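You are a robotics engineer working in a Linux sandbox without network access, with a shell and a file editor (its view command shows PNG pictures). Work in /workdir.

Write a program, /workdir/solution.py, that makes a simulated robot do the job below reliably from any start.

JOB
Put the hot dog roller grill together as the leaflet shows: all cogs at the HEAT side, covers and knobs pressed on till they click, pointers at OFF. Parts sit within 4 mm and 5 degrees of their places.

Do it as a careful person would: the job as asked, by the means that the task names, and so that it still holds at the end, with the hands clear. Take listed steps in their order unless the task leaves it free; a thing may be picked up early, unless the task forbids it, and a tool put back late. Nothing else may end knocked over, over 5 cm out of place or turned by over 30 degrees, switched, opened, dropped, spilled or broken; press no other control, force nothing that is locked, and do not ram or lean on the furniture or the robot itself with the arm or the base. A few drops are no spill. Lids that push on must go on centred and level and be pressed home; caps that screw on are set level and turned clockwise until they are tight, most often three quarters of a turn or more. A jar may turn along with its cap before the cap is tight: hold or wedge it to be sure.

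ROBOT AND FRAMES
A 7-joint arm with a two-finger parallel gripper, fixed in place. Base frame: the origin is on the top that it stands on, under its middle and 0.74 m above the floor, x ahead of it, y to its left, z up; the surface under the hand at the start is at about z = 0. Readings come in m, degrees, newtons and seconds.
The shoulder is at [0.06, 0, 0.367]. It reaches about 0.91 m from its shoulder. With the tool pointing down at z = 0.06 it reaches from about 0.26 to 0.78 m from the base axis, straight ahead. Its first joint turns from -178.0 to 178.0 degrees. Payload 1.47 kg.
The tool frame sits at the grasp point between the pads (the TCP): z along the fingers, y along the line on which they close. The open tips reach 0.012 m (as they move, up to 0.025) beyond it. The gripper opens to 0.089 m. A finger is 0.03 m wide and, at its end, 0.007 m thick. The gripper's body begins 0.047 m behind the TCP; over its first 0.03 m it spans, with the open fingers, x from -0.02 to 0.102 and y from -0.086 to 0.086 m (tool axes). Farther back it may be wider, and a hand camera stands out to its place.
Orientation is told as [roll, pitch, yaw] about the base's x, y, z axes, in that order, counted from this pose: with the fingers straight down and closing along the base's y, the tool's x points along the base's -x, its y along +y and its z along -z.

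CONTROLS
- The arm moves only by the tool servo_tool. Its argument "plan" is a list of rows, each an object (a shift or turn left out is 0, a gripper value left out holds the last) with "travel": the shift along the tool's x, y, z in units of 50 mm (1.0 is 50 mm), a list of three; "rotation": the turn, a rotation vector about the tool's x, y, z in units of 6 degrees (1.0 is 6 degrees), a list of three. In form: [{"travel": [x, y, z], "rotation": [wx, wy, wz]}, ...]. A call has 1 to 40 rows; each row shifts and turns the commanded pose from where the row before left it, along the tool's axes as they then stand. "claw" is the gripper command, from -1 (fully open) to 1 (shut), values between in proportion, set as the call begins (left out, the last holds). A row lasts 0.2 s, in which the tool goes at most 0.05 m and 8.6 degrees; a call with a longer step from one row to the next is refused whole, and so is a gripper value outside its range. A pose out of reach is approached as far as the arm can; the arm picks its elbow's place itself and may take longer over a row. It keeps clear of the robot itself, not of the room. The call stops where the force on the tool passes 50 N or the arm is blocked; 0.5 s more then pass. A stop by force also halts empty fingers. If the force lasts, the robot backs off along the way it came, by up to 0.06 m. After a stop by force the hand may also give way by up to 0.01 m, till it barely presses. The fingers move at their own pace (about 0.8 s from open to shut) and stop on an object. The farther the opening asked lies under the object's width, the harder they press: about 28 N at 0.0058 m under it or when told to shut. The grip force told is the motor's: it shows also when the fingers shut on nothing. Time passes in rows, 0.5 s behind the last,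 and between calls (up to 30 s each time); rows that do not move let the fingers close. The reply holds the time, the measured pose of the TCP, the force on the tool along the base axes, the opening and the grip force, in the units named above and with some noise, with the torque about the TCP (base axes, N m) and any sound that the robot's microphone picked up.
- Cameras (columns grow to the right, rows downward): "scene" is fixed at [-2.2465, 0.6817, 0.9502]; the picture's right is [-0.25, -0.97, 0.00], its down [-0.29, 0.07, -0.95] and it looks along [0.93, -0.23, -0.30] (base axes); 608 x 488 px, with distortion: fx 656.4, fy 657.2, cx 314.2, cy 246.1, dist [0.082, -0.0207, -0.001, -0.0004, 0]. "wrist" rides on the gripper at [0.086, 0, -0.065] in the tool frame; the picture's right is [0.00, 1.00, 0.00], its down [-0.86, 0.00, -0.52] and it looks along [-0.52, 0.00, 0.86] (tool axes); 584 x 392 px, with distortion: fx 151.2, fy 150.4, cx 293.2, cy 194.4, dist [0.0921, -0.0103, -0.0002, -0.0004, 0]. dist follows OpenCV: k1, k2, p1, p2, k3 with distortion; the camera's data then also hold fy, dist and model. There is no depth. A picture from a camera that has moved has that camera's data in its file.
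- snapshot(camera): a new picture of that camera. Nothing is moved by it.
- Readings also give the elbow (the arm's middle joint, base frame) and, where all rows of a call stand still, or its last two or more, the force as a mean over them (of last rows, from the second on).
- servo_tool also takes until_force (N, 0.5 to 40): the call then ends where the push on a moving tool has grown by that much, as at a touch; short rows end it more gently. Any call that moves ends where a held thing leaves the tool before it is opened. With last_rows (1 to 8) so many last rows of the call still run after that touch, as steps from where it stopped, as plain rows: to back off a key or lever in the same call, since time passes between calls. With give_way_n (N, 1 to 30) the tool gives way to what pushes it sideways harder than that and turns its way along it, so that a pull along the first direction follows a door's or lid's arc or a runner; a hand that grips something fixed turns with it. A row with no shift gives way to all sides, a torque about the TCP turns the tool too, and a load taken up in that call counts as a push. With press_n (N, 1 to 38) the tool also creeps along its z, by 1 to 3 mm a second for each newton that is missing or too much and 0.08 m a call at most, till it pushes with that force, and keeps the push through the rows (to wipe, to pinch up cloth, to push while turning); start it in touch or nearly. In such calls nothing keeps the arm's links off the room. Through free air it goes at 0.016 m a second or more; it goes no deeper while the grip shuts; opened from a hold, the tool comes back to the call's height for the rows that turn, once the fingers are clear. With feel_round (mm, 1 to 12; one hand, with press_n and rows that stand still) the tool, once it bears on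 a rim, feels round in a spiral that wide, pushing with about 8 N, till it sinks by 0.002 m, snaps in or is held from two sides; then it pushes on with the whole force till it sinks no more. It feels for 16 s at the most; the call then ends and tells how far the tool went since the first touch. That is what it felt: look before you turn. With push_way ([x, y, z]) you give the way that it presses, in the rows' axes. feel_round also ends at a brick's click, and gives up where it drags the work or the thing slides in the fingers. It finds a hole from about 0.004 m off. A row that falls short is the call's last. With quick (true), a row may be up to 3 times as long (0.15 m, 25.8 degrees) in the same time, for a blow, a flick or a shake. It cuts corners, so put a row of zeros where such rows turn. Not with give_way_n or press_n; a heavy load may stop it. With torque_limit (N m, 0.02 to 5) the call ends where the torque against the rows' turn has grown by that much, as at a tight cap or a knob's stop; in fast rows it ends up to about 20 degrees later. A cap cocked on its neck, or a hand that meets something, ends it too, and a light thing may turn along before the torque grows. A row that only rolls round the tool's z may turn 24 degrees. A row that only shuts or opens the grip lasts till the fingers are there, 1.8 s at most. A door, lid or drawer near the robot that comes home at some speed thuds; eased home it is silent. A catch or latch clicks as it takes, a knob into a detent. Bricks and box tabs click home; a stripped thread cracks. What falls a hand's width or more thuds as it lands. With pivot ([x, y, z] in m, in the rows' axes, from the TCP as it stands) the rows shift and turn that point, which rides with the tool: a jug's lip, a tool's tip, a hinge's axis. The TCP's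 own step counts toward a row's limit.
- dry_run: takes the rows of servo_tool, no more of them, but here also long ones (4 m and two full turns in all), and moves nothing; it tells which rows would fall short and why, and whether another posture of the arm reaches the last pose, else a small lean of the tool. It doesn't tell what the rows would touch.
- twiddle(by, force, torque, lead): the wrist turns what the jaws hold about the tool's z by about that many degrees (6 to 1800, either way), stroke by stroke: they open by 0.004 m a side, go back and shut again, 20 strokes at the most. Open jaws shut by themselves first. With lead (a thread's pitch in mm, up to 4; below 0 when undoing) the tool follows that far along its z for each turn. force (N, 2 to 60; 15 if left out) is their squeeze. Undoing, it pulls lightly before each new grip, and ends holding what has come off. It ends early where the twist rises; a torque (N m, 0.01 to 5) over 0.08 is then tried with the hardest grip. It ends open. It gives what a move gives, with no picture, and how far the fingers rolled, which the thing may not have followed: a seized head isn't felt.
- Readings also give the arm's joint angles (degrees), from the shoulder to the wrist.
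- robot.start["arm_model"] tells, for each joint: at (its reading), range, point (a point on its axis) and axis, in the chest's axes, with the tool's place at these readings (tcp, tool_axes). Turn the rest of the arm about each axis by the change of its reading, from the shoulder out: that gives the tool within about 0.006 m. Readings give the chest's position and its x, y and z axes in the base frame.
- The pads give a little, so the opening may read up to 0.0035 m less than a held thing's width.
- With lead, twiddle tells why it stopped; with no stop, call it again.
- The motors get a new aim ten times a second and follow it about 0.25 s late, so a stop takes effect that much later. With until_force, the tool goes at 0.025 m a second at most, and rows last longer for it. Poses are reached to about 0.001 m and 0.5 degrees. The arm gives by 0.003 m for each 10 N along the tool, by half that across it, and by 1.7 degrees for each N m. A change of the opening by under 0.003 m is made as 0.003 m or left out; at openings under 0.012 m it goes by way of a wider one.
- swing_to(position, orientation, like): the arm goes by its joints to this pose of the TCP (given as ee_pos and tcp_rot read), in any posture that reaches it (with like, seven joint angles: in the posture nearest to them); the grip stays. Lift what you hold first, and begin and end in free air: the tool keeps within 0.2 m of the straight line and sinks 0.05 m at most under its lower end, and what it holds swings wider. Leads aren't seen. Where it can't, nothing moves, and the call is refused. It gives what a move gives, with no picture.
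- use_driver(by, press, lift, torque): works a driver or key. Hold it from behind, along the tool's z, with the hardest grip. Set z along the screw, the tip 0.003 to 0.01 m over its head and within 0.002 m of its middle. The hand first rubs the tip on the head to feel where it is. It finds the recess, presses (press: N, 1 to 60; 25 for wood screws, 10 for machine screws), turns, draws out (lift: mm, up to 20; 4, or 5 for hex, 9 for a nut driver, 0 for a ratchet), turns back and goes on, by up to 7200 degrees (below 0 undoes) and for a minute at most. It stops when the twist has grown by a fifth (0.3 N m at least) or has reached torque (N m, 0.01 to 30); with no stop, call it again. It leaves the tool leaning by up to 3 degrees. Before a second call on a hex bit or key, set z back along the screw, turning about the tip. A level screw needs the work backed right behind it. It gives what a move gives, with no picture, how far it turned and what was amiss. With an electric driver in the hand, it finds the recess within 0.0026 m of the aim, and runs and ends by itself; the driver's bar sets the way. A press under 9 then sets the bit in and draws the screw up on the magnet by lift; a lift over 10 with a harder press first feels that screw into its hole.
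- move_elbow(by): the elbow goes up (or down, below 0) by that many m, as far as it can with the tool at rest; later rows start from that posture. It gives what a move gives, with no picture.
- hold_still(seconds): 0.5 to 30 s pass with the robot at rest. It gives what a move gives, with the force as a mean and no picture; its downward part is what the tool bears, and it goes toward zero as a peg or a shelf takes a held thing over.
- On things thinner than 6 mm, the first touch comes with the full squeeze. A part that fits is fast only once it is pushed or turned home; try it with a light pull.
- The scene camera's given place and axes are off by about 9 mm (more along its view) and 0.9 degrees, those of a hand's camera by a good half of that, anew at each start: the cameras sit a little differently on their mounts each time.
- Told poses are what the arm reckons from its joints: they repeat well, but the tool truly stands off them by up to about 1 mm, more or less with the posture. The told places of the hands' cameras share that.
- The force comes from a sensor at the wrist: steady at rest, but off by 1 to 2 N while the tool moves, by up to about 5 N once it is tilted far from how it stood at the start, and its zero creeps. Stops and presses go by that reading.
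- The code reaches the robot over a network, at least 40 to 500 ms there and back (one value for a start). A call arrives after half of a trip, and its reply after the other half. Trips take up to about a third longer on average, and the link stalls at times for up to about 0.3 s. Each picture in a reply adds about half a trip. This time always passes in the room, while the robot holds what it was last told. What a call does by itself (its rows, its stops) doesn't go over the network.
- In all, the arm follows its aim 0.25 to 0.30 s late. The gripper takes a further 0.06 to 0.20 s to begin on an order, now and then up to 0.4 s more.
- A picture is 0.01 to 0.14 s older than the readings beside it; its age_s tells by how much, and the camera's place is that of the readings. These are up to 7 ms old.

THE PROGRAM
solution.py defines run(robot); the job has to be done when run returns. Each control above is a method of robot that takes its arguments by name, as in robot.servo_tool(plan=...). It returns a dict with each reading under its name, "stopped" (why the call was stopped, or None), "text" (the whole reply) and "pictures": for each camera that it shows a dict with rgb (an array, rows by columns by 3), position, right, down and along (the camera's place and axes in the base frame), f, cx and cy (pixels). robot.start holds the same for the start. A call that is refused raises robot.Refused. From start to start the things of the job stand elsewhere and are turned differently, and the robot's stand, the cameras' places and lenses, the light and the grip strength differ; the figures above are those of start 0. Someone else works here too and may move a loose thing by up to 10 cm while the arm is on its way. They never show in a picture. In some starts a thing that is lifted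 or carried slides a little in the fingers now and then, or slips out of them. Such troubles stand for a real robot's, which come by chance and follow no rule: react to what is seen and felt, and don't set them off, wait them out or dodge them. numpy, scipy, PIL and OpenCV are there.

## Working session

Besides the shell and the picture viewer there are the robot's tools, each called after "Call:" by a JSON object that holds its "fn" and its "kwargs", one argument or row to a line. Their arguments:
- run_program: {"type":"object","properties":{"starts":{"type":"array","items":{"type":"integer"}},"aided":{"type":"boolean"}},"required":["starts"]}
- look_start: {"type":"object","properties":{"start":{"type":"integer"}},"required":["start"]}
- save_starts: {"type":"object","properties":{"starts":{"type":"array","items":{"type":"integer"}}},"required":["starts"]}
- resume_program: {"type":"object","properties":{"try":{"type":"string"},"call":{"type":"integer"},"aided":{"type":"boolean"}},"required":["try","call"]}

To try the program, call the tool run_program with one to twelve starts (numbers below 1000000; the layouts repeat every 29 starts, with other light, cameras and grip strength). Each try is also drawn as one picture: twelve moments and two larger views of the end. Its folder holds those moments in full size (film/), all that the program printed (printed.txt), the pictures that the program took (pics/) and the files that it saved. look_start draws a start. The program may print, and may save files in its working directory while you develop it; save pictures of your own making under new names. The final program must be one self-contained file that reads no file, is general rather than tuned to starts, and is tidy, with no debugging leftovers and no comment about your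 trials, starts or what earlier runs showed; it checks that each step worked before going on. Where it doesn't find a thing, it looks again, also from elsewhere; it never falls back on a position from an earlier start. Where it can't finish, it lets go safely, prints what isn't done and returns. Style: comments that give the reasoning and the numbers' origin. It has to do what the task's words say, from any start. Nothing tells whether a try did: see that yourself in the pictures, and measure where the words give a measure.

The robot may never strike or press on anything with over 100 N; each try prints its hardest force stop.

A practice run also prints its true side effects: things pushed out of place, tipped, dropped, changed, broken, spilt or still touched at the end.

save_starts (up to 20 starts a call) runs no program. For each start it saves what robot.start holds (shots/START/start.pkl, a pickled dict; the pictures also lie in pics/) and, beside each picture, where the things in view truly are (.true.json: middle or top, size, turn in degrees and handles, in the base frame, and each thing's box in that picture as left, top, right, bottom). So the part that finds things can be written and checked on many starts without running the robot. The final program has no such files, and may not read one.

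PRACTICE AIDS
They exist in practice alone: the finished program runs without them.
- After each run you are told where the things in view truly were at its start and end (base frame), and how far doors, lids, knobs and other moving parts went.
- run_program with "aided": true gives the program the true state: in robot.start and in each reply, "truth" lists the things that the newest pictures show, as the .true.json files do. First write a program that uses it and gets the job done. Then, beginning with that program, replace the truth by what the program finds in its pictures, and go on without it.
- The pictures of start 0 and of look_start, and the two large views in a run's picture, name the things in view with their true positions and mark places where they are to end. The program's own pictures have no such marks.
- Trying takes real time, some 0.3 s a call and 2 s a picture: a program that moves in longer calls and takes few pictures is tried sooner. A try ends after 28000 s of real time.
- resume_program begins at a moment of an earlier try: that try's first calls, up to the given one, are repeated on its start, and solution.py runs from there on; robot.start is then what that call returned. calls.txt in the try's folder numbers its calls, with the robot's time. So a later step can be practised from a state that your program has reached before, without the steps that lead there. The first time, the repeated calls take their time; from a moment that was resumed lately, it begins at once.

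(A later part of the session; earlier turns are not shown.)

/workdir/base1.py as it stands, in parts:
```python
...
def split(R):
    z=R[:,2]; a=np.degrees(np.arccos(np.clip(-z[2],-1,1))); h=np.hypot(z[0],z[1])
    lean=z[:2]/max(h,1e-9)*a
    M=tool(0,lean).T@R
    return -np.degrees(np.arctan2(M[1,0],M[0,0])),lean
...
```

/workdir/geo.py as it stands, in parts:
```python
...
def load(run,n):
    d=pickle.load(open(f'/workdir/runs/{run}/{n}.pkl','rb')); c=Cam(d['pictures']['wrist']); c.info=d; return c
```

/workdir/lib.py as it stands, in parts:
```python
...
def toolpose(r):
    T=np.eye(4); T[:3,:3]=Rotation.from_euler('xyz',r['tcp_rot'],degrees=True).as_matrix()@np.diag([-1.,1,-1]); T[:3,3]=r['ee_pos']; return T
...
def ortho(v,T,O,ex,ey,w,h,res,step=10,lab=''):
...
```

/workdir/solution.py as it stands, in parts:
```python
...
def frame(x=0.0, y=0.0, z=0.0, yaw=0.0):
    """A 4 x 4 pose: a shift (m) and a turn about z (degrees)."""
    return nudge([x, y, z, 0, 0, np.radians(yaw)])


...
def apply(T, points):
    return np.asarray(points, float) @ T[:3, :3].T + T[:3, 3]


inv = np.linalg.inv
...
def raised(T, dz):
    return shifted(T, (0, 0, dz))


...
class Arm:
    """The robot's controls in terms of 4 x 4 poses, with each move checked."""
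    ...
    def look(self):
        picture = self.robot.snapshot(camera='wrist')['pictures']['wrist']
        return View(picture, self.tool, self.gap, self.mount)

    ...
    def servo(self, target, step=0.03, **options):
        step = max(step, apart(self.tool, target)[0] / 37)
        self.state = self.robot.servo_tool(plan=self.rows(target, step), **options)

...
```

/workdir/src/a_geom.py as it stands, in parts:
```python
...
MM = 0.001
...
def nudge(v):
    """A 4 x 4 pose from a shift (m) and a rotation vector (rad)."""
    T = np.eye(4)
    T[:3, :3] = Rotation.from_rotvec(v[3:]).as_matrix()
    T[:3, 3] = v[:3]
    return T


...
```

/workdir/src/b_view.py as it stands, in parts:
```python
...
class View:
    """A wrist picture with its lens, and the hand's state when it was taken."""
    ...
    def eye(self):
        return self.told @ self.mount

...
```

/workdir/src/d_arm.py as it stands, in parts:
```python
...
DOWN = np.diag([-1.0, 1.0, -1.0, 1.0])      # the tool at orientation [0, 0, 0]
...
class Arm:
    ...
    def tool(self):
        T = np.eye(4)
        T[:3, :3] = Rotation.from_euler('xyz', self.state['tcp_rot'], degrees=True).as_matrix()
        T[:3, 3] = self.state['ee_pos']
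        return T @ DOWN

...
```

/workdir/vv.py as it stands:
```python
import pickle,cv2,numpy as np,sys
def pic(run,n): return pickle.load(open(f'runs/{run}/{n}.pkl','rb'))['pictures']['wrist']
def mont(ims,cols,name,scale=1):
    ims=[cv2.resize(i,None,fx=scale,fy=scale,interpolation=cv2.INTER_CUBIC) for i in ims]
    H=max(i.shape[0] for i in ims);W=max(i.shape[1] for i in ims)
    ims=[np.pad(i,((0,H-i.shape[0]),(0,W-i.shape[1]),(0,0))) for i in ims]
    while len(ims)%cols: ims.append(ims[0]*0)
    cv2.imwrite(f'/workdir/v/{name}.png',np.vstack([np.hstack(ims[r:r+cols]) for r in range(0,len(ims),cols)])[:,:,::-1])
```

View /workdir/runs/010_start23/film.png

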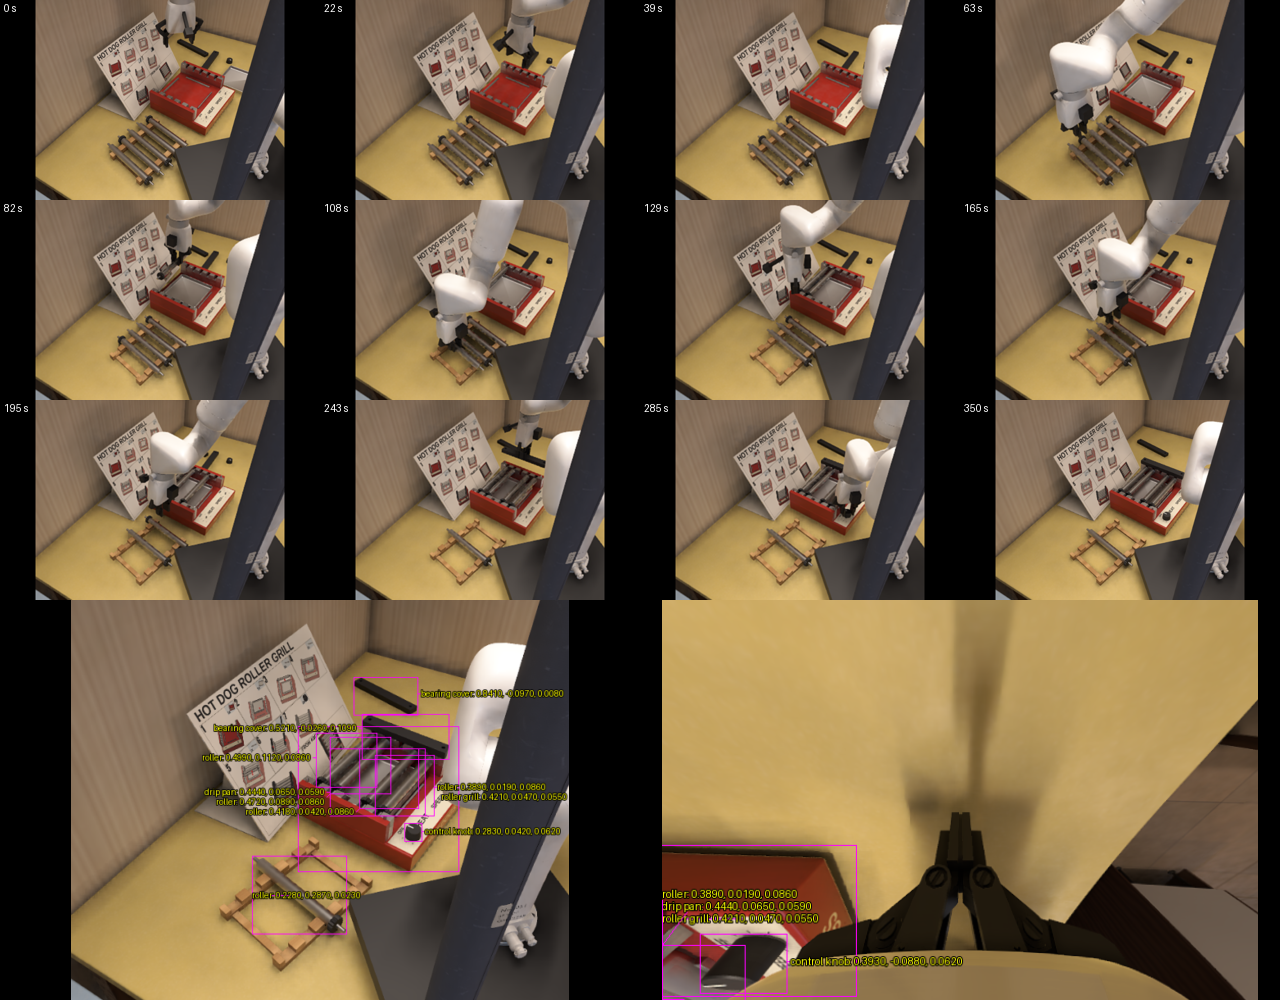

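```bash
cd /workdir; cat > pp.sh <<'E'
#!/bin/bash
grep -v "snap$" $1/printed.txt | grep -v -E "^(time_s|ee_pos|tcp_rot|force|moment|finger_gap|grasp_force|joint angles|elbow|joints allow|chest|mean force)" | sed -e "s/{'mean force': \(\[[^]]*\]\), \"joints[^]]*\]\(.*\)}/mf\1\2/" -e "s/q \[[^]]*\]//" -e "s/'plan': //" -e "s/the force on the tool changed by as much as was asked; the commanded pose now lies on the row's line, as far along as the tool got/TOUCH/" -e "s/{\"joints[^]]*\]}//"| cut -c1-${2:-230}
E
chmod +x pp.sh; ./pp.sh runs/010_start23 > /tmp/p.txt; grep -n "==" /tmp/p.txt; awk '/== roller/{n++} n==3' /tmp/p.txt | grep -v truth | sed -n '8,14p'; grep -E "until_force" /tmp/p.txt | sed -n '4,12p' | cut -c1-170; awk '/== bearing/{n++} n==1' /tmp/p.txt | grep -v "^stopped" | awk '/until_force.: 5/{k=12} k>0{print;k--}'
```

```text
19:== drip pan
42:== roller
84:== roller
126:== roller
167:== roller
209:== roller
249:== bearing cover
287:== control knob
326:== control knob
  #111 servo {6, 'until_force': 8} t138 [0.2431, 0.2966, 0.043] [0.1, -0.2, -148.0] F [-0.2, 0.2, 0.1] M [-0.04, -0.03, 0.0] g 0.0359 0.1   mf[-0.15, 0.3, -0.08]
  #112 servo {3} t139 [0.2432, 0.2966, 0.0431] [0.1, -0.2, -148.0] F [0.0, 0.1, -0.1] M [-0.03, 0.0, -0.01] g 0.0359 0.1   mf[-0.06, 0.21, -0.07]
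  #113 servo {1, 'claw': 1.0} t140 [0.2431, 0.2963, 0.043] [-0.2, 0.1, -148.0] F [-0.1, 0.0, 0.0] M [-0.03, 0.01, -0.03] g 0.0228 27.6   mf[-0.06, 0.08, 0.14]
  #115 servo {6} t142 [0.243, 0.2975, 0.0735] [0.0, -0.1, -148.0] F [-0.2, 0.0, -0.2] M [0.0, -0.03, -0.01] g 0.0 22.5  stopped in row 6: the held thing left the tool; the commanded pose is now the measured one mf[-0.23, 0.03, -0.
  #116 hold_ {'seconds': 0.6} t143 [0.2431, 0.2975, 0.0734] [0.0, -0.1, -148.0] F [-0.2, 0.1, -0.1] M [-0.01, -0.03, -0.01] g 0.0 22.6   {'mean force': [-0.17, 0.04, -0.28]}
  #118 servo {6} t145 [0.2426, 0.2968, 0.1902] [0.0, -0.1, -148.0] F [-0.2, -0.2, 0.0] M [0.04, -0.04, -0.01] g 0.0 23.1   mf[-0.39, -0.34, 0.25]
  #119 swing {} t146 [0.375, 0.2028, 0.1902] [-0.1, -0.3, 170.9] F [0.3, 0.0, 0.0] M [0.0, 0.04, -0.02] g 0.0 22.9   
  #70 servo {14, 'until_force': 8} t90 [0.5126, 0.0966, 0.1056] [-0.1, 0.0, 130.0] F [-0.7, -0.2, -0.2] M [0.09, 0.05, 0.03] g 0.0228 27.8  stopped in row 14: TOUCH mf[-3
  #83 servo {6, 'until_force': 8} t104 [0.2184, 0.3349, 0.0432] [0.0, 0.0, -147.7] F [0.1, 0.5, 0.0] M [-0.07, 0.01, 0.0] g 0.0359 0.1   mf[0.04, 0.19, 0.03]
  #98 servo {14, 'until_force': 8} t123 [0.459, 0.1042, 0.1058] [0.1, 0.0, -49.9] F [-0.5, 0.1, -0.3] M [-0.08, -0.08, -0.02] g 0.0228 28.1  stopped in row 13: TOUCH {"jo
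  #111 servo {6, 'until_force': 8} t138 [0.2431, 0.2966, 0.043] [0.1, -0.2, -148.0] F [-0.2, 0.2, 0.1] M [-0.04, -0.03, 0.0] g 0.0359 0.1   mf[-0.15, 0.3, -0.08]
  #126 servo {14, 'until_force': 8} t157 [0.4555, 0.05, 0.1018] [0.2, -0.1, 130.4] F [0.0, 0.0, -0.4] M [0.0, -0.01, 0.0] g 0.0 22.7   mf[0.01, -0.02, -0.34]
  #139 servo {6, 'until_force': 8} t170 [0.268, 0.2577, 0.0431] [0.0, 0.1, -148.0] F [-0.1, 0.0, 0.0] M [-0.01, -0.01, -0.01] g 0.0359 0.1   mf[0.01, -0.01, -0.08]
  #154 servo {14, 'until_force': 8} t187 [0.4296, 0.0272, 0.1057] [-0.2, 0.0, 130.1] F [-1.1, -0.2, 0.7] M [-0.15, -0.15, -0.07] g 0.0228 28.6  stopped in row 13: TOUCH {
  #166 servo {6, 'until_force': 8} t200 [0.2933, 0.216, 0.0432] [0.0, 0.1, -147.8] F [0.1, 0.0, -0.1] M [0.0, 0.0, 0.0] g 0.0359 0.1   mf[0.13, -0.05, -0.14]
  #180 servo {14, 'until_force': 8} t218 [0.3766, 0.0346, 0.1056] [0.1, 0.2, -49.9] F [-0.7, -0.4, 1.7] M [0.18, 0.19, 0.01] g 0.0228 27.6  stopped in row 14: TOUCH mf[-2
  #206 servo {14, 'until_force': 5} t249 [0.5212, -0.026, 0.1313] [-0.2, -0.2, -139.9] F [0.0, -0.2, 0.4] M [0.02, 0.04, -0.01] g 0.03 27.8  stopped in row 12: TOUCH {"joints allow a turn about the tool's z of": [260.0, -170.0], '
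   truth bearing cover [119.9  29.9 109. ] 179.8 0 [0.101, 0.118]
   truth bearing cover [380.8 228.3   8. ] 169.8 0 [0.0, 0.016]
  #208 servo {7, 'until_force': 8} t251 [0.5213, -0.026, 0.1313] [-0.2, -0.2, -139.9] F [-0.5, -0.1, 0.5] M [0.01, 0.01, 0.0] g 0.03 28.2  stopped in row 7: TOUCH mf[-3.16, -0.25, 8.15], 'stopped in row 7': "the force on the tool 
  #209 servo {7, 'until_force': 8} t253 [0.5213, -0.0261, 0.1313] [-0.2, -0.2, -139.9] F [-0.6, -0.2, 0.5] M [0.02, 0.02, 0.0] g 0.03 28.2  stopped in row 6: TOUCH {"joints allow a turn about the tool's z of": [260.0, -170.0], 'st
  #210 servo {7, 'until_force': 8} t255 [0.5213, -0.0261, 0.1313] [-0.2, -0.2, -139.9] F [-0.6, -0.2, 0.5] M [0.03, 0.01, -0.01] g 0.03 27.8  stopped in row 6: TOUCH {"joints allow a turn about the tool's z of": [260.0, -170.0], '
  #211 servo {7, 'until_force': 8} t257 [0.5213, -0.0261, 0.1313] [-0.2, -0.2, -139.9] F [-0.6, 0.0, 0.4] M [-0.01, 0.0, 0.0] g 0.03 28.0  stopped in row 6: TOUCH {"joints allow a turn about the tool's z of": [260.0, -170.0], 'sto
   truth bearing cover [119.9  29.9 109. ] 179.8 0 [0.101, 0.118]
   truth bearing cover [380.8 228.3   8. ] 169.8 0 [0.0, 0.016]
  #213 servo {1, 'claw': 0.1} t258 [0.5213, -0.0261, 0.1312] [-0.2, -0.2, -139.9] F [0.1, -0.1, -0.5] M [0.02, 0.02, 0.0] g 0.0401 0.1   mf[-0.12, -0.05, -0.1]
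  #214 servo {7} t260 [0.5216, -0.0265, 0.171] [-0.2, -0.2, -139.9] F [-0.2, 0.2, -0.4] M [-0.02, -0.02, -0.01] g 0.0401 0.0   mf[-0.18, 0.24, -0.4]
   truth bearing cover [119.9  29.9 109. ] 179.8 0 [0.101, 0.117]
  #238 servo {14, 'until_force': 5} t288 [0.2842, 0.0419, 0.0838] [0.1, -0.2, 175.7] F [-0.2, 0.9, 0.5] M [0.01, 0.0, 0.0] g 0.03 28.2  stopped in row 10: TOUCH {"joints allow a turn about the tool's z of": [170.0, -200.0], 'stopp
   truth control knob [ -85.  -107.1   62. ] 0.8 0 [0.051, 0.072]
   truth control knob [381.2   2.7  10. ] 136.8 0 [0.0, 0.02]
  #240 servo {7, 'until_force': 8} t289 [0.2842, 0.0419, 0.0838] [0.1, -0.2, 175.6] F [-0.3, 0.7, 0.6] M [0.02, 0.01, 0.0] g 0.03 27.7  stopped in row 4: TOUCH {"joints allow a turn about the tool's z of": [170.0, -200.0], 'stoppe
  #241 servo {7, 'until_force': 8} t291 [0.2842, 0.0419, 0.0838] [0.1, -0.2, 175.6] F [-0.7, 0.8, 1.0] M [0.04, 0.0, -0.01] g 0.03 27.4  stopped in row 5: TOUCH {"joints allow a turn about the tool's z of": [170.0, -200.0], 'stopp
  #242 servo {7, 'until_force': 8} t293 [0.2842, 0.042, 0.0838] [0.1, -0.2, 175.7] F [-0.8, 0.6, 0.9] M [0.01, -0.03, -0.01] g 0.03 27.8  stopped in row 5: TOUCH {"joints allow a turn about the tool's z of": [170.0, -200.0], 'stop
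  #243 servo {7, 'until_force': 8} t294 [0.2843, 0.0421, 0.0838] [0.1, -0.1, 175.7] F [-0.2, 0.8, 1.0] M [0.03, 0.05, 0.0] g 0.03 27.9  stopped in row 5: TOUCH {"joints allow a turn about the tool's z of": [170.0, -200.0], 'stoppe
   truth control knob [ -85.  -107.1   62. ] 0.8 0 [0.051, 0.072]
   truth control knob [381.2   2.7  10. ] 136.8 0 [0.0, 0.02]
  #245 servo {1, 'claw': 0.1} t295 [0.2839, 0.0413, 0.0838] [0.1, -0.2, 175.6] F [0.1, -0.1, -0.5] M [0.02, 0.03, -0.01] g 0.0395 0.1   mf[0.03, 0.15, -0.11]
  #246 servo {6} t297 [0.2833, 0.0413, 0.1235] [0.1, -0.1, 175.6] F [0.0, 0.3, -0.6] M [-0.04, 0.02, -0.01] g 0.0395 0.1   mf[-0.07, 0.1, -0.46]
   truth control knob [ -85.7 -107.9   62. ] -0.2 0 [0.052, 0.072]
  #269 servo {14, 'until_force': 5} t327 [0.3931, -0.0888, 0.0884] [-0.2, 0.3, -94.5] F [-0.8, -0.2, 0.0] M [-0.01, 0.0, -0.02] g 0.03 28.3  stopped in row 8: TOUCH {"joints allow a turn about the tool's z of": [320.0, -120.0], 's
   truth control knob [ -85.7 -107.9   62. ] -0.2 0 [0.052, 0.072]
   truth control knob [  84.6 -107.9   70. ] 0.8 0 [0.059, 0.08]
  #271 servo {7, 'until_force': 8} t329 [0.3935, -0.0893, 0.0881] [0.5, 0.3, -94.5] F [-0.8, -0.6, 0.4] M [0.04, -0.03, -0.02] g 0.03 27.9  stopped in row 6: TOUCH {"joints allow a turn about the tool's z of": [320.0, -120.0], 'st
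  #272 servo {7, 'until_force': 8} t330 [0.3935, -0.0894, 0.0878] [0.5, 0.3, -94.5] F [-1.1, -0.7, 0.6] M [0.05, -0.05, -0.02] g 0.03 28.0  stopped in row 5: TOUCH {"joints allow a turn about the tool's z of": [320.0, -120.0], 'st
  #273 servo {7, 'until_force': 8} t332 [0.3934, -0.0894, 0.0877] [0.5, 0.3, -94.5] F [-0.9, -0.5, 0.4] M [0.02, -0.03, -0.02] g 0.03 28.1  stopped in row 5: TOUCH {"joints allow a turn about the tool's z of": [320.0, -120.0], 'st
  #274 servo {7, 'until_force': 8} t334 [0.3932, -0.0895, 0.0873] [0.5, 0.3, -94.5] F [-0.9, -0.7, 0.2] M [0.04, -0.04, -0.03] g 0.03 28.5  stopped in row 5: TOUCH {"joints allow a turn about the tool's z of": [320.0, -120.0], 'st
   truth control knob [ -85.7 -107.9   62. ] -0.2 0 [0.052, 0.072]
   truth control knob [  86.  -107.7   68. ] 0.8 1 [0.058, 0.079]
  #276 servo {1, 'claw': 0.1} t335 [0.3901, -0.0898, 0.0868] [0.6, 0.5, -94.7] F [-6.9, -1.5, 1.8] M [0.1, -0.31, -0.04] g 0.0391 0.0   mf[-5.05, -0.97, 1.6]
  #277 servo {6} t336 [0.3938, -0.0892, 0.1271] [0.5, 0.4, -94.5] F [0.1, 0.0, -0.4] M [0.0, 0.01, -0.01] g 0.0405 0.0   mf[-0.06, 0.06, -0.27]
   truth control knob [ -85.7 -107.9   62. ] -0.2 0 [0.052, 0.072]
```

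```bash
cd /workdir; sed -n '205,209p;238,241p' runs/010_start23/calls.txt | cut -c1-150; cat > e2.py <<'E'

def run(r):
    a=Arm(r)
    G=frame(0.42070008,0.04625826,0,-49.769)
    for f in (11,14,17,20,24,28,32):
        a.servo(raised(a.tool,-0.002-f*0.0004),0.001,until_force=f); print([l for l in a.state['text'].split('\n')[13:]],a.state.keys())
        a.look()
        for t in r.truth:
            if t['name'] in('control knob','bearing cover') and t['centre'][2]>0.03: print('   truth',t['name'],(apply(inv(G),t['centre'])*1000).round(1),t['tilt'],t['foot_top_z'])
    a.servo(raised(a.tool,0.005),0.001,until_force=6)
E
cat src/[a-d]_*.py e2.py dbg.py > solution.py
```

```text
205 246.2 s snapshot
206 249.2 s servo_tool
207 249.3 s snapshot
208 251.2 s servo_tool
209 253.0 s servo_tool
238 287.9 s servo_tool
239 288.0 s snapshot
240 289.4 s servo_tool
241 291.0 s servo_tool
```

Call:
{"fn": "resume_program", "kwargs": {
  "try": "010_start23",
  "call": 206,
  "aided": true
}}

```text
start 23: the program ran to its end; ended at 270 s after 15 calls; force stops 0; side effects: hr cover0 is still touched; picture: runs/011_start23/film.png
truly, at the start (base frame, m): roller grill middle [0.421, 0.047, 0.055], turned -50.0 degrees; drip pan middle [0.509, -0.217, 0.009], turned -50.0 degrees; roller middle [0.176, 0.366, 0.024], turned 32.0 degrees; roller middle [0.201, 0.325, 0.024], turned -148.0 degrees; roller middle [0.226, 0.286, 0.024], turned 32.0 degrees; roller middle [0.25, 0.246, 0.024], turned 32.0 degrees; roller middle [0.276, 0.205, 0.024], turned -148.0 degrees; bearing cover middle [0.687, -0.137, 0.008], turned 46.0 degrees; control knob middle [0.586, -0.357, 0.01], turned -93.0 degrees; bearing cover middle [0.841, -0.097, 0.008],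 turned 120.0 degrees; control knob middle [0.669, -0.243, 0.01], turned 87.0 degrees; grill leaflet middle [0.599, 0.239, 0.133], turned -44.0 degrees; drying cradle middle [0.226, 0.285, 0.012], turned -58.0 degrees
truly, at the end (base frame, m): roller grill middle [0.421, 0.047, 0.055], turned -50.0 degrees; drip pan middle [0.444, 0.065, 0.059], turned 40.0 degrees; roller middle [0.499, 0.112, 0.086], turned -50.0 degrees; roller middle [0.472, 0.089, 0.086], turned -50.0 degrees; roller middle [0.228, 0.287, 0.023], turned 32.0 degrees; roller middle [0.418, 0.042, 0.086], turned -50.0 degrees; roller middle [0.389, 0.019, 0.086], turned -50.0 degrees; bearing cover middle [0.521, -0.026, 0.108], turned 130.0 degrees; control knob middle [0.586, -0.357, 0.01], turned -93.0 degrees; bearing cover middle [0.841, -0.097, 0.008], turned 120.0 degrees; control knob middle [0.669, -0.243, 0.01], turned 87.0 degrees; grill leaflet middle [0.599, 0.239, 0.133], turned -44.0 degrees; drying cradle middle [0.226, 0.285, 0.012], turned -58.0 degrees
ts allow a turn about the tool's z of", 'chest position', 'chest axes', 'heard', 'stopped in row 12', 'truth', 'pictures'])
  #10 snap
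   truth bearing cover [119.9  29.9 108. ] 0 [0.1, 0.116]
  #11 servo {'plan': 16, 'until_force': 28} t265 [0.5208, -0.0262, 0.1299] [-0.2, -0.2, -139.9] F [-0.8, 0.3, 0.4] M [0.01, 0.07, -0.03] g 0.03 28.3 q [-5, 18, 2, 130, -1, 32, -43] stopped in row 13: the force on the tool changed by as much as was asked; the commanded pose now lies on the row's line, as far along as the tool got {"joints allow a turn about the tool's z of": [260.0, -170.0], 'stopped in row 13': "the force on the tool changed by as much as was asked; the commanded pose now lies on the row's line, as far along as the tool got"}
[] dict_keys(['stopped', 'text', 'time_s', 'ee_pos', 'tcp_rot', 'force', 'moment', 'finger_gap', 'grasp_force', 'joint angles', 'elbow', "joints allow a turn about the tool's z of", 'chest position', 'chest axes', 'stopped in row 13', 'truth', 'pictures'])
  #12 snap
   truth bearing cover [119.9  29.9 108. ] 0 [0.1, 0.116]
  #13 servo {'plan': 17, 'until_force': 32} t269 [0.5209, -0.0262, 0.1299] [-0.3, -0.2, -139.9] F [-0.7, 0.3, 0.4] M [0.01, 0.09, 0.0] g 0.03 28.1 q [-5, 18, 2, 130, -1, 32, -43] stopped in row 14: the force on the tool changed by as much as was asked; the commanded pose now lies on the row's line, as far along as the tool got {"joints allow a turn about the tool's z of": [260.0, -170.0], 'stopped in row 14': "the force on the tool changed by as much as was asked; the commanded pose now lies on the row's line, as far along as the tool got"}
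[] dict_keys(['stopped', 'text', 'time_s', 'ee_pos', 'tcp_rot', 'force', 'moment', 'finger_gap', 'grasp_force', 'joint angles', 'elbow', "joints allow a turn about the tool's z of", 'chest position', 'chest axes', 'stopped in row 14', 'truth', 'pictures'])
  #14 snap
   truth bearing cover [119.9  29.9 108. ] 0 [0.1, 0.116]
  #15 servo {'plan': 8, 'until_force': 6} t270 [0.5209, -0.0262, 0.1299] [-0.3, -0.2, -139.9] F [-1.3, 0.4, -0.9] M [0.03, 0.13, 0.0] g 0.03 27.3 q [-5, 18, 2, 130, -1, 32, -43] stopped in row 5: the force on the tool changed by as much as was asked; the commanded pose now lies on the row's line, as far along as the tool got {"joints allow a turn about the tool's z of": [260.0, -170.0], 'stopped in row 5': "the force on the tool changed by as much as was asked; the commanded pose now lies on the row's line, as far along as the tool got"}
cpu 0.77037801
```

```bash
cd /workdir; cat > dbg.py <<'E'


# ==== development only
import pickle as _pk, time as _tm, builtins as _bi
_lines=[]
def print(*a): _lines.append(' '.join(str(x) for x in a))
def _f(v,n=1,s=1): return '['+' '.join(f'{x*s:.{n}f}' for x in v)+']'
class Rec:
    def __init__(s,r):
        s._r=r; s.start=r.start; s.Refused=r.Refused; s.log=[('start',{},r.start)]; s.truth=r.start.get('truth')
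    def __getattr__(s,n):
        def f(**k):
            try: out=getattr(s._r,n)(**k)
            except s.Refused as e:
                s.log.append((n,k,str(e))); print(f'  #{len(s.log)-1} {n} REFUSED',e); raise
            s.log.append((n,k,out))
            if out.get('truth'): s.truth=out['truth']
            kk=' '.join(f"{a[:5]}={len(b) if a=='plan' else (round(b,2) if isinstance(b,float) else b)}" for a,b in k.items() if a not in('position','orientation','like'))
            if n=='snapshot': print(f'  #{len(s.log)-1} snap')
            elif 'ee_pos' in out:
                known=('time_s','ee_pos','tcp_rot','force','moment','finger_gap','grasp_force','joint angles','elbow','chest position','chest axes','text','pictures','truth','stopped','mean force')
                st=(out['stopped'] or '').replace('the force on the tool changed by as much as was asked','TOUCH').split('; the commanded')[0]
                print(f'  #{len(s.log)-1} {n[:5]}',kk,'t%.0f'%out['time_s'],_f(out['ee_pos'],1,1000),_f(out['tcp_rot']),'F'+_f(out['force']),'M'+_f(out['moment'],2),'g%.1f'%(out['finger_gap']*1000),'q'+_f(out['joint angles'],0),st,{a:b for a,b in out.items() if a not in known and not a.startswith(('joints allow','stopped in'))} or '')
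            else: print(f'  #{len(s.log)-1} {n}',out.get('text','')[:300])
            return out
        return f
_run=run
def run(robot):
    r=Rec(robot)
    try: _run(r)
    finally:
        _pk.dump(r.log,open('log.pkl','wb'))
        print('cpu',_tm.process_time())
        open('trace.txt','w').write('\n'.join(_lines)+'\n')
E
grep -o "until_force': [0-9]*} t[0-9]* \[[^]]*\]\|'heard': [^}]*" runs/011_start23/printed.txt | cut -c1-110; sed -i 's/; print(\[l for.*keys())//' e2.py; cat src/[a-d]_*.py e2.py dbg.py > solution.py
```

```text
until_force': 11} t251 [0.5211, -0.0262, 0.1315]
until_force': 14} t254 [0.5211, -0.0263, 0.1315]
until_force': 17} t256 [0.5212, -0.0263, 0.1315]
until_force': 20} t259 [0.5212, -0.0264, 0.1315]
until_force': 24} t262 [0.5208, -0.0262, 0.1299]
'heard': 'snap', 'stopped in row 12': "the force on the tool changed by as much as was asked; the commanded po
until_force': 28} t265 [0.5208, -0.0262, 0.1299]
until_force': 32} t269 [0.5209, -0.0262, 0.1299]
until_force': 6} t270 [0.5209, -0.0262, 0.1299]
```

Call:
{"fn": "resume_program", "kwargs": {
  "try": "010_start23",
  "call": 269,
  "aided": true
}}

```text
start 23: the program ran to its end; ended at 347 s after 15 calls; force stops 0; side effects: hr knob1 is still touched; picture: runs/012_start23/film.png
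truly, at the start (base frame, m): roller grill middle [0.421, 0.047, 0.055], turned -50.0 degrees; drip pan middle [0.509, -0.217, 0.009], turned -50.0 degrees; roller middle [0.176, 0.366, 0.024], turned 32.0 degrees; roller middle [0.201, 0.325, 0.024], turned -148.0 degrees; roller middle [0.226, 0.286, 0.024], turned 32.0 degrees; roller middle [0.25, 0.246, 0.024], turned 32.0 degrees; roller middle [0.276, 0.205, 0.024], turned -148.0 degrees; bearing cover middle [0.687, -0.137, 0.008], turned 46.0 degrees; control knob middle [0.586, -0.357, 0.01], turned -93.0 degrees; bearing cover middle [0.841, -0.097, 0.008], turned 120.0 degrees; control knob middle [0.669, -0.243, 0.01], turned 87.0 degrees; grill leaflet middle [0.599, 0.239, 0.133], turned -44.0 degrees; drying cradle middle [0.226, 0.285, 0.012], turned -58.0 degrees
truly, at the end (base frame, m): roller grill middle [0.421, 0.047, 0.055], turned -50.0 degrees; drip pan middle [0.444, 0.065, 0.059], turned 40.0 degrees; roller middle [0.499, 0.112, 0.086], turned -50.0 degrees; roller middle [0.472, 0.089, 0.086], turned -50.0 degrees; roller middle [0.228, 0.287, 0.023], turned 32.0 degrees; roller middle [0.418, 0.042, 0.086], turned -50.0 degrees; roller middle [0.389, 0.019, 0.086], turned -50.0 degrees; bearing cover middle [0.521, -0.026, 0.109], turned 130.0 degrees; control knob middle [0.284, 0.042, 0.062], turned -50.0 degrees; bearing cover middle [0.841, -0.097, 0.008], turned 120.0 degrees; control knob middle [0.393, -0.088, 0.069], turned -50.0 degrees; grill leaflet middle [0.599, 0.239, 0.133], turned -44.0 degrees; drying cradle middle [0.226, 0.285, 0.012], turned -58.0 degrees
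```

```bash
cd /workdir; grep -v snap runs/012*/trace.txt
```

```text
  #1 servo plan=9 until=11 t329 [393.2 -89.6 88.1] [-0.1 0.2 -94.8] F[-1.3 -0.7 0.9] M[0.01 -0.11 -0.03] g30.0 q[-16 11 1 154 -0 15 -100] stopped in row 7: TOUCH 
   truth bearing cover [119.9  29.9 110. ] 1 [0.1, 0.119]
   truth control knob [ -85.  -107.1   62. ] 0 [0.052, 0.072]
   truth control knob [  85.4 -108.5   69. ] 0 [0.059, 0.079]
  #3 servo plan=10 until=14 t331 [393.4 -89.5 87.7] [0.4 0.4 -94.9] F[-1.1 -0.6 0.4] M[0.03 -0.06 -0.03] g30.0 q[-17 11 2 155 1 14 -101] stopped in row 7: TOUCH 
   truth bearing cover [119.9  29.9 110. ] 1 [0.1, 0.119]
   truth control knob [ -85.  -107.1   62. ] 0 [0.052, 0.072]
   truth control knob [  86.  -107.7   68. ] 1 [0.058, 0.079]
  #5 servo plan=11 until=17 t333 [393.2 -89.6 87.6] [0.4 0.3 -94.7] F[-1.6 -0.9 0.3] M[0.05 -0.11 -0.03] g30.0 q[-17 11 2 155 0 14 -101] stopped in row 7: TOUCH 
   truth bearing cover [119.9  29.9 110. ] 1 [0.1, 0.119]
   truth control knob [ -85.  -107.1   62. ] 0 [0.052, 0.072]
   truth control knob [  85.4 -108.5   68. ] 1 [0.058, 0.079]
  #7 servo plan=12 until=20 t335 [392.8 -89.5 87.6] [0.0 0.2 -94.7] F[-2.2 -1.1 1.4] M[0.04 -0.12 -0.04] g30.0 q[-17 11 1 154 -0 15 -100] stopped in row 9: TOUCH 
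   truth bearing cover [119.9  29.9 110. ] 1 [0.1, 0.119]
   truth control knob [ -85.  -107.1   62. ] 0 [0.052, 0.072]
   truth control knob [  85.4 -108.5   68. ] 0 [0.058, 0.078]
  #9 servo plan=14 until=24 t338 [392.8 -89.5 86.8] [0.1 0.3 -94.9] F[-2.7 -1.2 2.1] M[0.04 -0.18 -0.05] g30.0 q[-17 11 2 154 -0 15 -100] stopped in row 11: TOUCH 
   truth bearing cover [119.9  29.9 110. ] 1 [0.1, 0.119]
   truth control knob [ -85.  -107.1   62. ] 0 [0.052, 0.072]
   truth control knob [  85.4 -108.5   68. ] 1 [0.057, 0.078]
  #11 servo plan=16 until=28 t341 [392.5 -89.3 86.5] [0.2 0.3 -94.6] F[-3.1 -1.0 2.9] M[0.08 -0.20 -0.07] g30.0 q[-17 11 2 155 -0 14 -100] stopped in row 13: TOUCH 
   truth bearing cover [119.9  29.9 110. ] 1 [0.1, 0.119]
   truth control knob [ -85.  -107.1   62. ] 0 [0.052, 0.072]
   truth control knob [  85.4 -108.5   67. ] 1 [0.057, 0.078]
  #13 servo plan=17 until=32 t345 [391.8 -89.3 83.1] [1.7 0.9 -95.1] F[-2.5 -1.4 1.7] M[0.09 -0.15 -0.05] g30.0 q[-20 11 4 156 2 12 -102] stopped in row 15: TOUCH 
   truth bearing cover [119.9  29.9 110. ] 1 [0.1, 0.119]
   truth control knob [ -85.  -107.1   62. ] 0 [0.052, 0.072]
   truth control knob [  84.  -108.6   64. ] 2 [0.053, 0.075]
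  #15 servo plan=8 until=6 t347 [392.2 -89.2 88.0] [1.5 0.9 -95.1] F[0.0 0.1 -0.3] M[-0.01 -0.01 -0.01] g30.0 q[-20 10 4 156 2 13 -102]  
cpu 0.61252607
```

```bash
cd /workdir; cat > t4.py <<'E'
from lib import *
L=pickle.load(open('runs/010_start23/log.pkl','rb'))
C=toolpose(L[0][2]); E={'s':[], 'w':[]}
for i,(n,k,o) in enumerate(L[1:],1):
    if n=='swing_to': C=toolpose(dict(ee_pos=k['position'],tcp_rot=k['orientation']))
    elif n=='servo_tool':
        for r in k['plan']: C=C@nudge(np.r_[np.array(r['travel'])*0.05,np.radians(6*np.array(r.get('rotation',[0,0,0])))])
    else: continue
    T=toolpose(o); e=np.r_[(T[:3,3]-C[:3,3])*1000,Rotation.from_matrix(T[:3,:3]@C[:3,:3].T).as_rotvec(degrees=True)]
    if 20<i<70 or 255<i<272: print(i,n[:5],len(k.get('plan',[])),e.round(2),bool(o['stopped']))
    if o['stopped']: C=T
E
python3 t4.py
```

```text
22 swing 0 [ 0.28  0.68 -0.1   0.22  0.05  0.1 ] False
23 servo 4 [-0.39 -0.01  0.5  -0.13  0.15  0.2 ] False
25 servo 1 [-0.39  0.09  0.4  -0.13  0.15  0.2 ] False
26 servo 5 [ 0.01 -0.07  0.59 -0.01 -0.14 -0.2 ] False
28 servo 6 [ 0.18  0.1  -0.21  0.22  0.05 -0.1 ] False
29 servo 3 [-0.24 -0.32  0.19 -0.15 -0.13  0.  ] False
30 servo 1 [-0.24 -0.32  0.19 -0.08 -0.06 -0.  ] False
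32 servo 5 [-0.6  -0.39 -0.01 -0.14  0.01  0.1 ] False
35 servo 7 [ 0.03  0.33  0.49 -0.14  0.01  0.1 ] False
36 swing 0 [-0.59 -0.31 -0.1   0.    0.   -0.03] False
37 servo 5 [ 0.02 -0.12  0.    0.    0.   -0.16] False
39 servo 3 [-0.77  0.37  0.2   0.    0.   -0.29] False
40 servo 3 [ 0.03  0.26  0.   -0.07  0.08  0.08] False
42 servo 14 [ 0.31  0.82  3.5   0.05 -0.22 -0.06] True
44 servo 1 [ 0.1 -0.1  0.   0.   0.   0. ] False
45 servo 6 [-0.3 -0.1 -0.2  0.   0.   0. ] False
47 servo 5 [-0.3 -0.2  0.1  0.   0.   0. ] False
48 swing 0 [0.42 0.28 0.3  0.08 0.16 0.15] False
49 swing 0 [ 0.74 -0.3   0.1  -0.12 -0.19 -0.  ] False
50 servo 4 [ 0.83  0.01 -0.1  -0.14  0.03  0.1 ] False
52 servo 1 [ 0.83  0.01 -0.1  -0.14  0.03  0.1 ] False
53 servo 5 [-0.36  0.15 -0.   -0.21  0.34  0.2 ] False
55 servo 6 [ 0.27 -0.27  0.29  0.08  0.05  0.2 ] False
56 servo 3 [ 0.21  0.33  0.49 -0.17 -0.11  0.2 ] False
57 servo 1 [ 0.41 -0.07  0.49 -0.17 -0.11  0.1 ] False
59 servo 5 [-0.21  0.32  0.09 -0.05  0.08  0.1 ] False
62 servo 6 [-0.23  0.03  0.19 -0.05  0.08  0.1 ] False
63 swing 0 [-0.33  0.36  0.3   0.02  0.03 -0.02] False
64 swing 0 [-0.39  1.33 -0.3   0.08  0.06  0.07] False
65 servo 4 [ 0.47 -0.28  0.6   0.22  0.05  0.14] False
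67 servo 3 [ 0.16 -0.77  0.   -0.21  0.09  0.21] False
68 servo 3 [-0.23 -0.13  0.   -0.14  0.01  0.27] False
256 servo 3 [ 0.06  0.39 -0.2  -0.22 -0.06 -0.1 ] False
257 servo 1 [ 0.06  0.39 -0.2  -0.22 -0.06 -0.1 ] False
259 servo 6 [ 0.03 -0.09 -0.4   0.07  0.07  0.  ] False
262 servo 7 [-0.02 -0.16  0.1   0.07  0.07  0.  ] False
263 swing 0 [-0.35  0.09 -0.5   0.19 -0.12 -0.13] False
264 servo 5 [-0.15  0.11 -0.4   0.02  0.2   0.14] False
266 servo 3 [-0.27 -0.2  -0.4  -0.3   0.03 -0.09] False
267 servo 3 [ 0.08  0.39 -0.2  -0.13 -0.29 -0.33] False
269 servo 14 [ 0.15 -0.07 11.8   0.19 -0.11 -0.06] True
271 servo 7 [ 0.4  -0.5   3.7  -0.05 -0.7  -0.  ] True
```

```bash
cd /workdir; cat >> lib.py <<'E'
def logviews(run,mount):
    L=pickle.load(open(glob.glob(f'/workdir/runs/{run}*/log.pkl')[0],'rb')); V={}; last=L[0][2]
    for i,(n,k,o) in enumerate(L):
        if isinstance(o,dict) and 'ee_pos' in o: last=o
        if n in('snapshot','start'):
            V[i]=View(o['pictures']['wrist'],toolpose(last),last['finger_gap'],mount); V[i].truth=o.get('truth')
    return V
def u8(v): return v.rgb.astype(np.uint8)
E
cat > t5.py <<'E'
from lib import *
V=logviews('010',np.eye(4)); print(list(V))
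mont([u8(V[i])[:270,60:524] for i in (27,41,43,54,69,97,153,205,207,237,268,282)],4,'a',1.05)
E
python3 t5.py
```

```text
[0, 3, 6, 9, 12, 15, 18, 21, 24, 27, 31, 34, 38, 41, 43, 46, 51, 54, 58, 61, 66, 69, 71, 74, 79, 82, 86, 89, 94, 97, 99, 102, 107, 110, 114, 117, 122, 125, 127, 130, 135, 138, 142, 145, 150, 153, 155, 158, 162, 165, 169, 172, 176, 179, 181, 184, 188, 191, 195, 198, 202, 205, 207, 212, 215, 219, 222, 226, 229, 234, 237, 239, 244, 247, 251, 254, 258, 261, 265, 268, 270, 275, 278, 282, 287]
```

View /workdir/v/a.png

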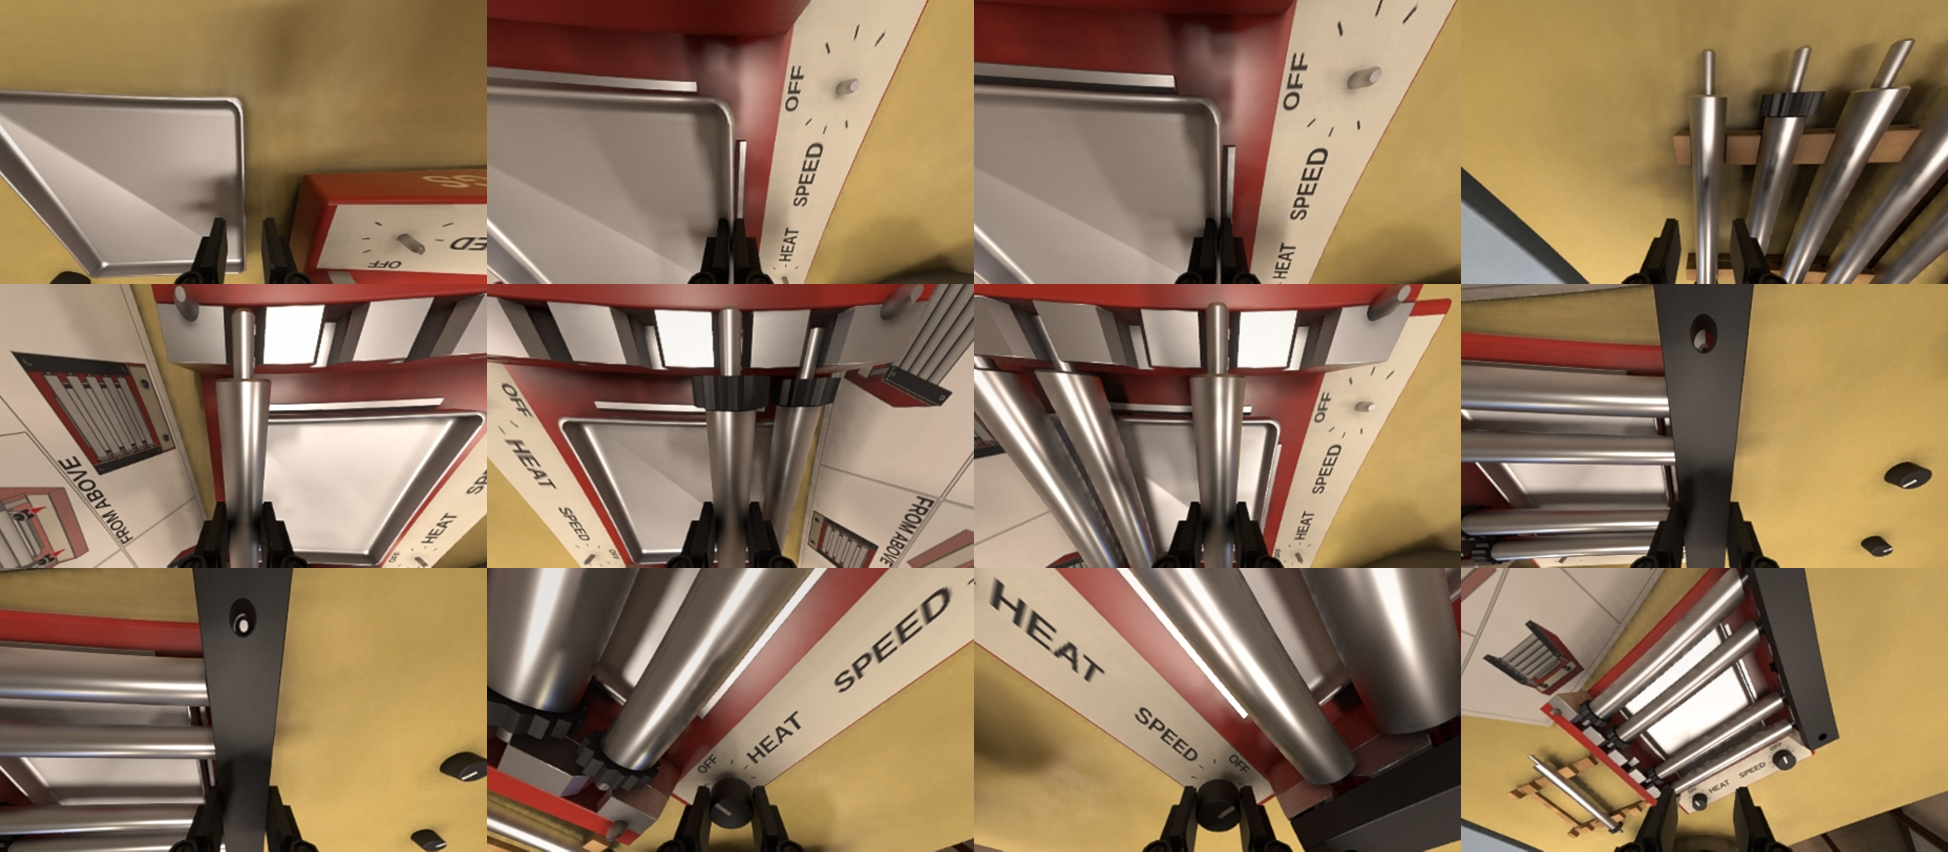

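```bash
cd /workdir; cat > t5.py <<'E'
from lib import *
m10=nudge(np.r_[np.array([0.23878265,7.02762446,6.55538609])*MM,np.radians([-0.143841,0.04671953,-0.16047005])])
V=logviews('010',m10)
if __name__=='__main__':
  ims=[]
  for i in (61,89):
    T=V[i].tool@DOWN@frame(0.0205,0,-0.0196,180)
    ims.append(ortho(V[i],T,[-25,125,0][1::-1][::1]+[0] if 0 else [125,25,0],[0,-1,0],[-1,0,0],50,50,0.11,5,f'{i}'))
  T=V[34].tool@DOWN
  ims.append(ortho(V[34],T,[-95,-35,-13],[0,1,0],[1,0,0],50,50,0.11,5,'pan'))
  T=V[198].tool@DOWN
  ims.append(ortho(V[198],T,[-110,-25,-14],[0,1,0],[1,0,0],50,50,0.11,5,'cover'))
  for i,p,z in ((219,(0.586,-0.357,0,-93),20),(222,(0.586,-0.357,0,-93),20),(251,(0.669,-0.243,0,87),20)):
    ims.append(ortho(V[i],frame(*p),[-25,25,z],[1,0,0],[0,-1,0],50,50,0.11,5,f'{i}'))
  T=V[237].tool@DOWN
  ims.append(ortho(V[237],T,[-30,-25,-9],[0,1,0],[1,0,0],50,50,0.11,5,'knob'))
  mont(ims,4,'a')
E
python3 t5.py
```

```text
(no output)
```

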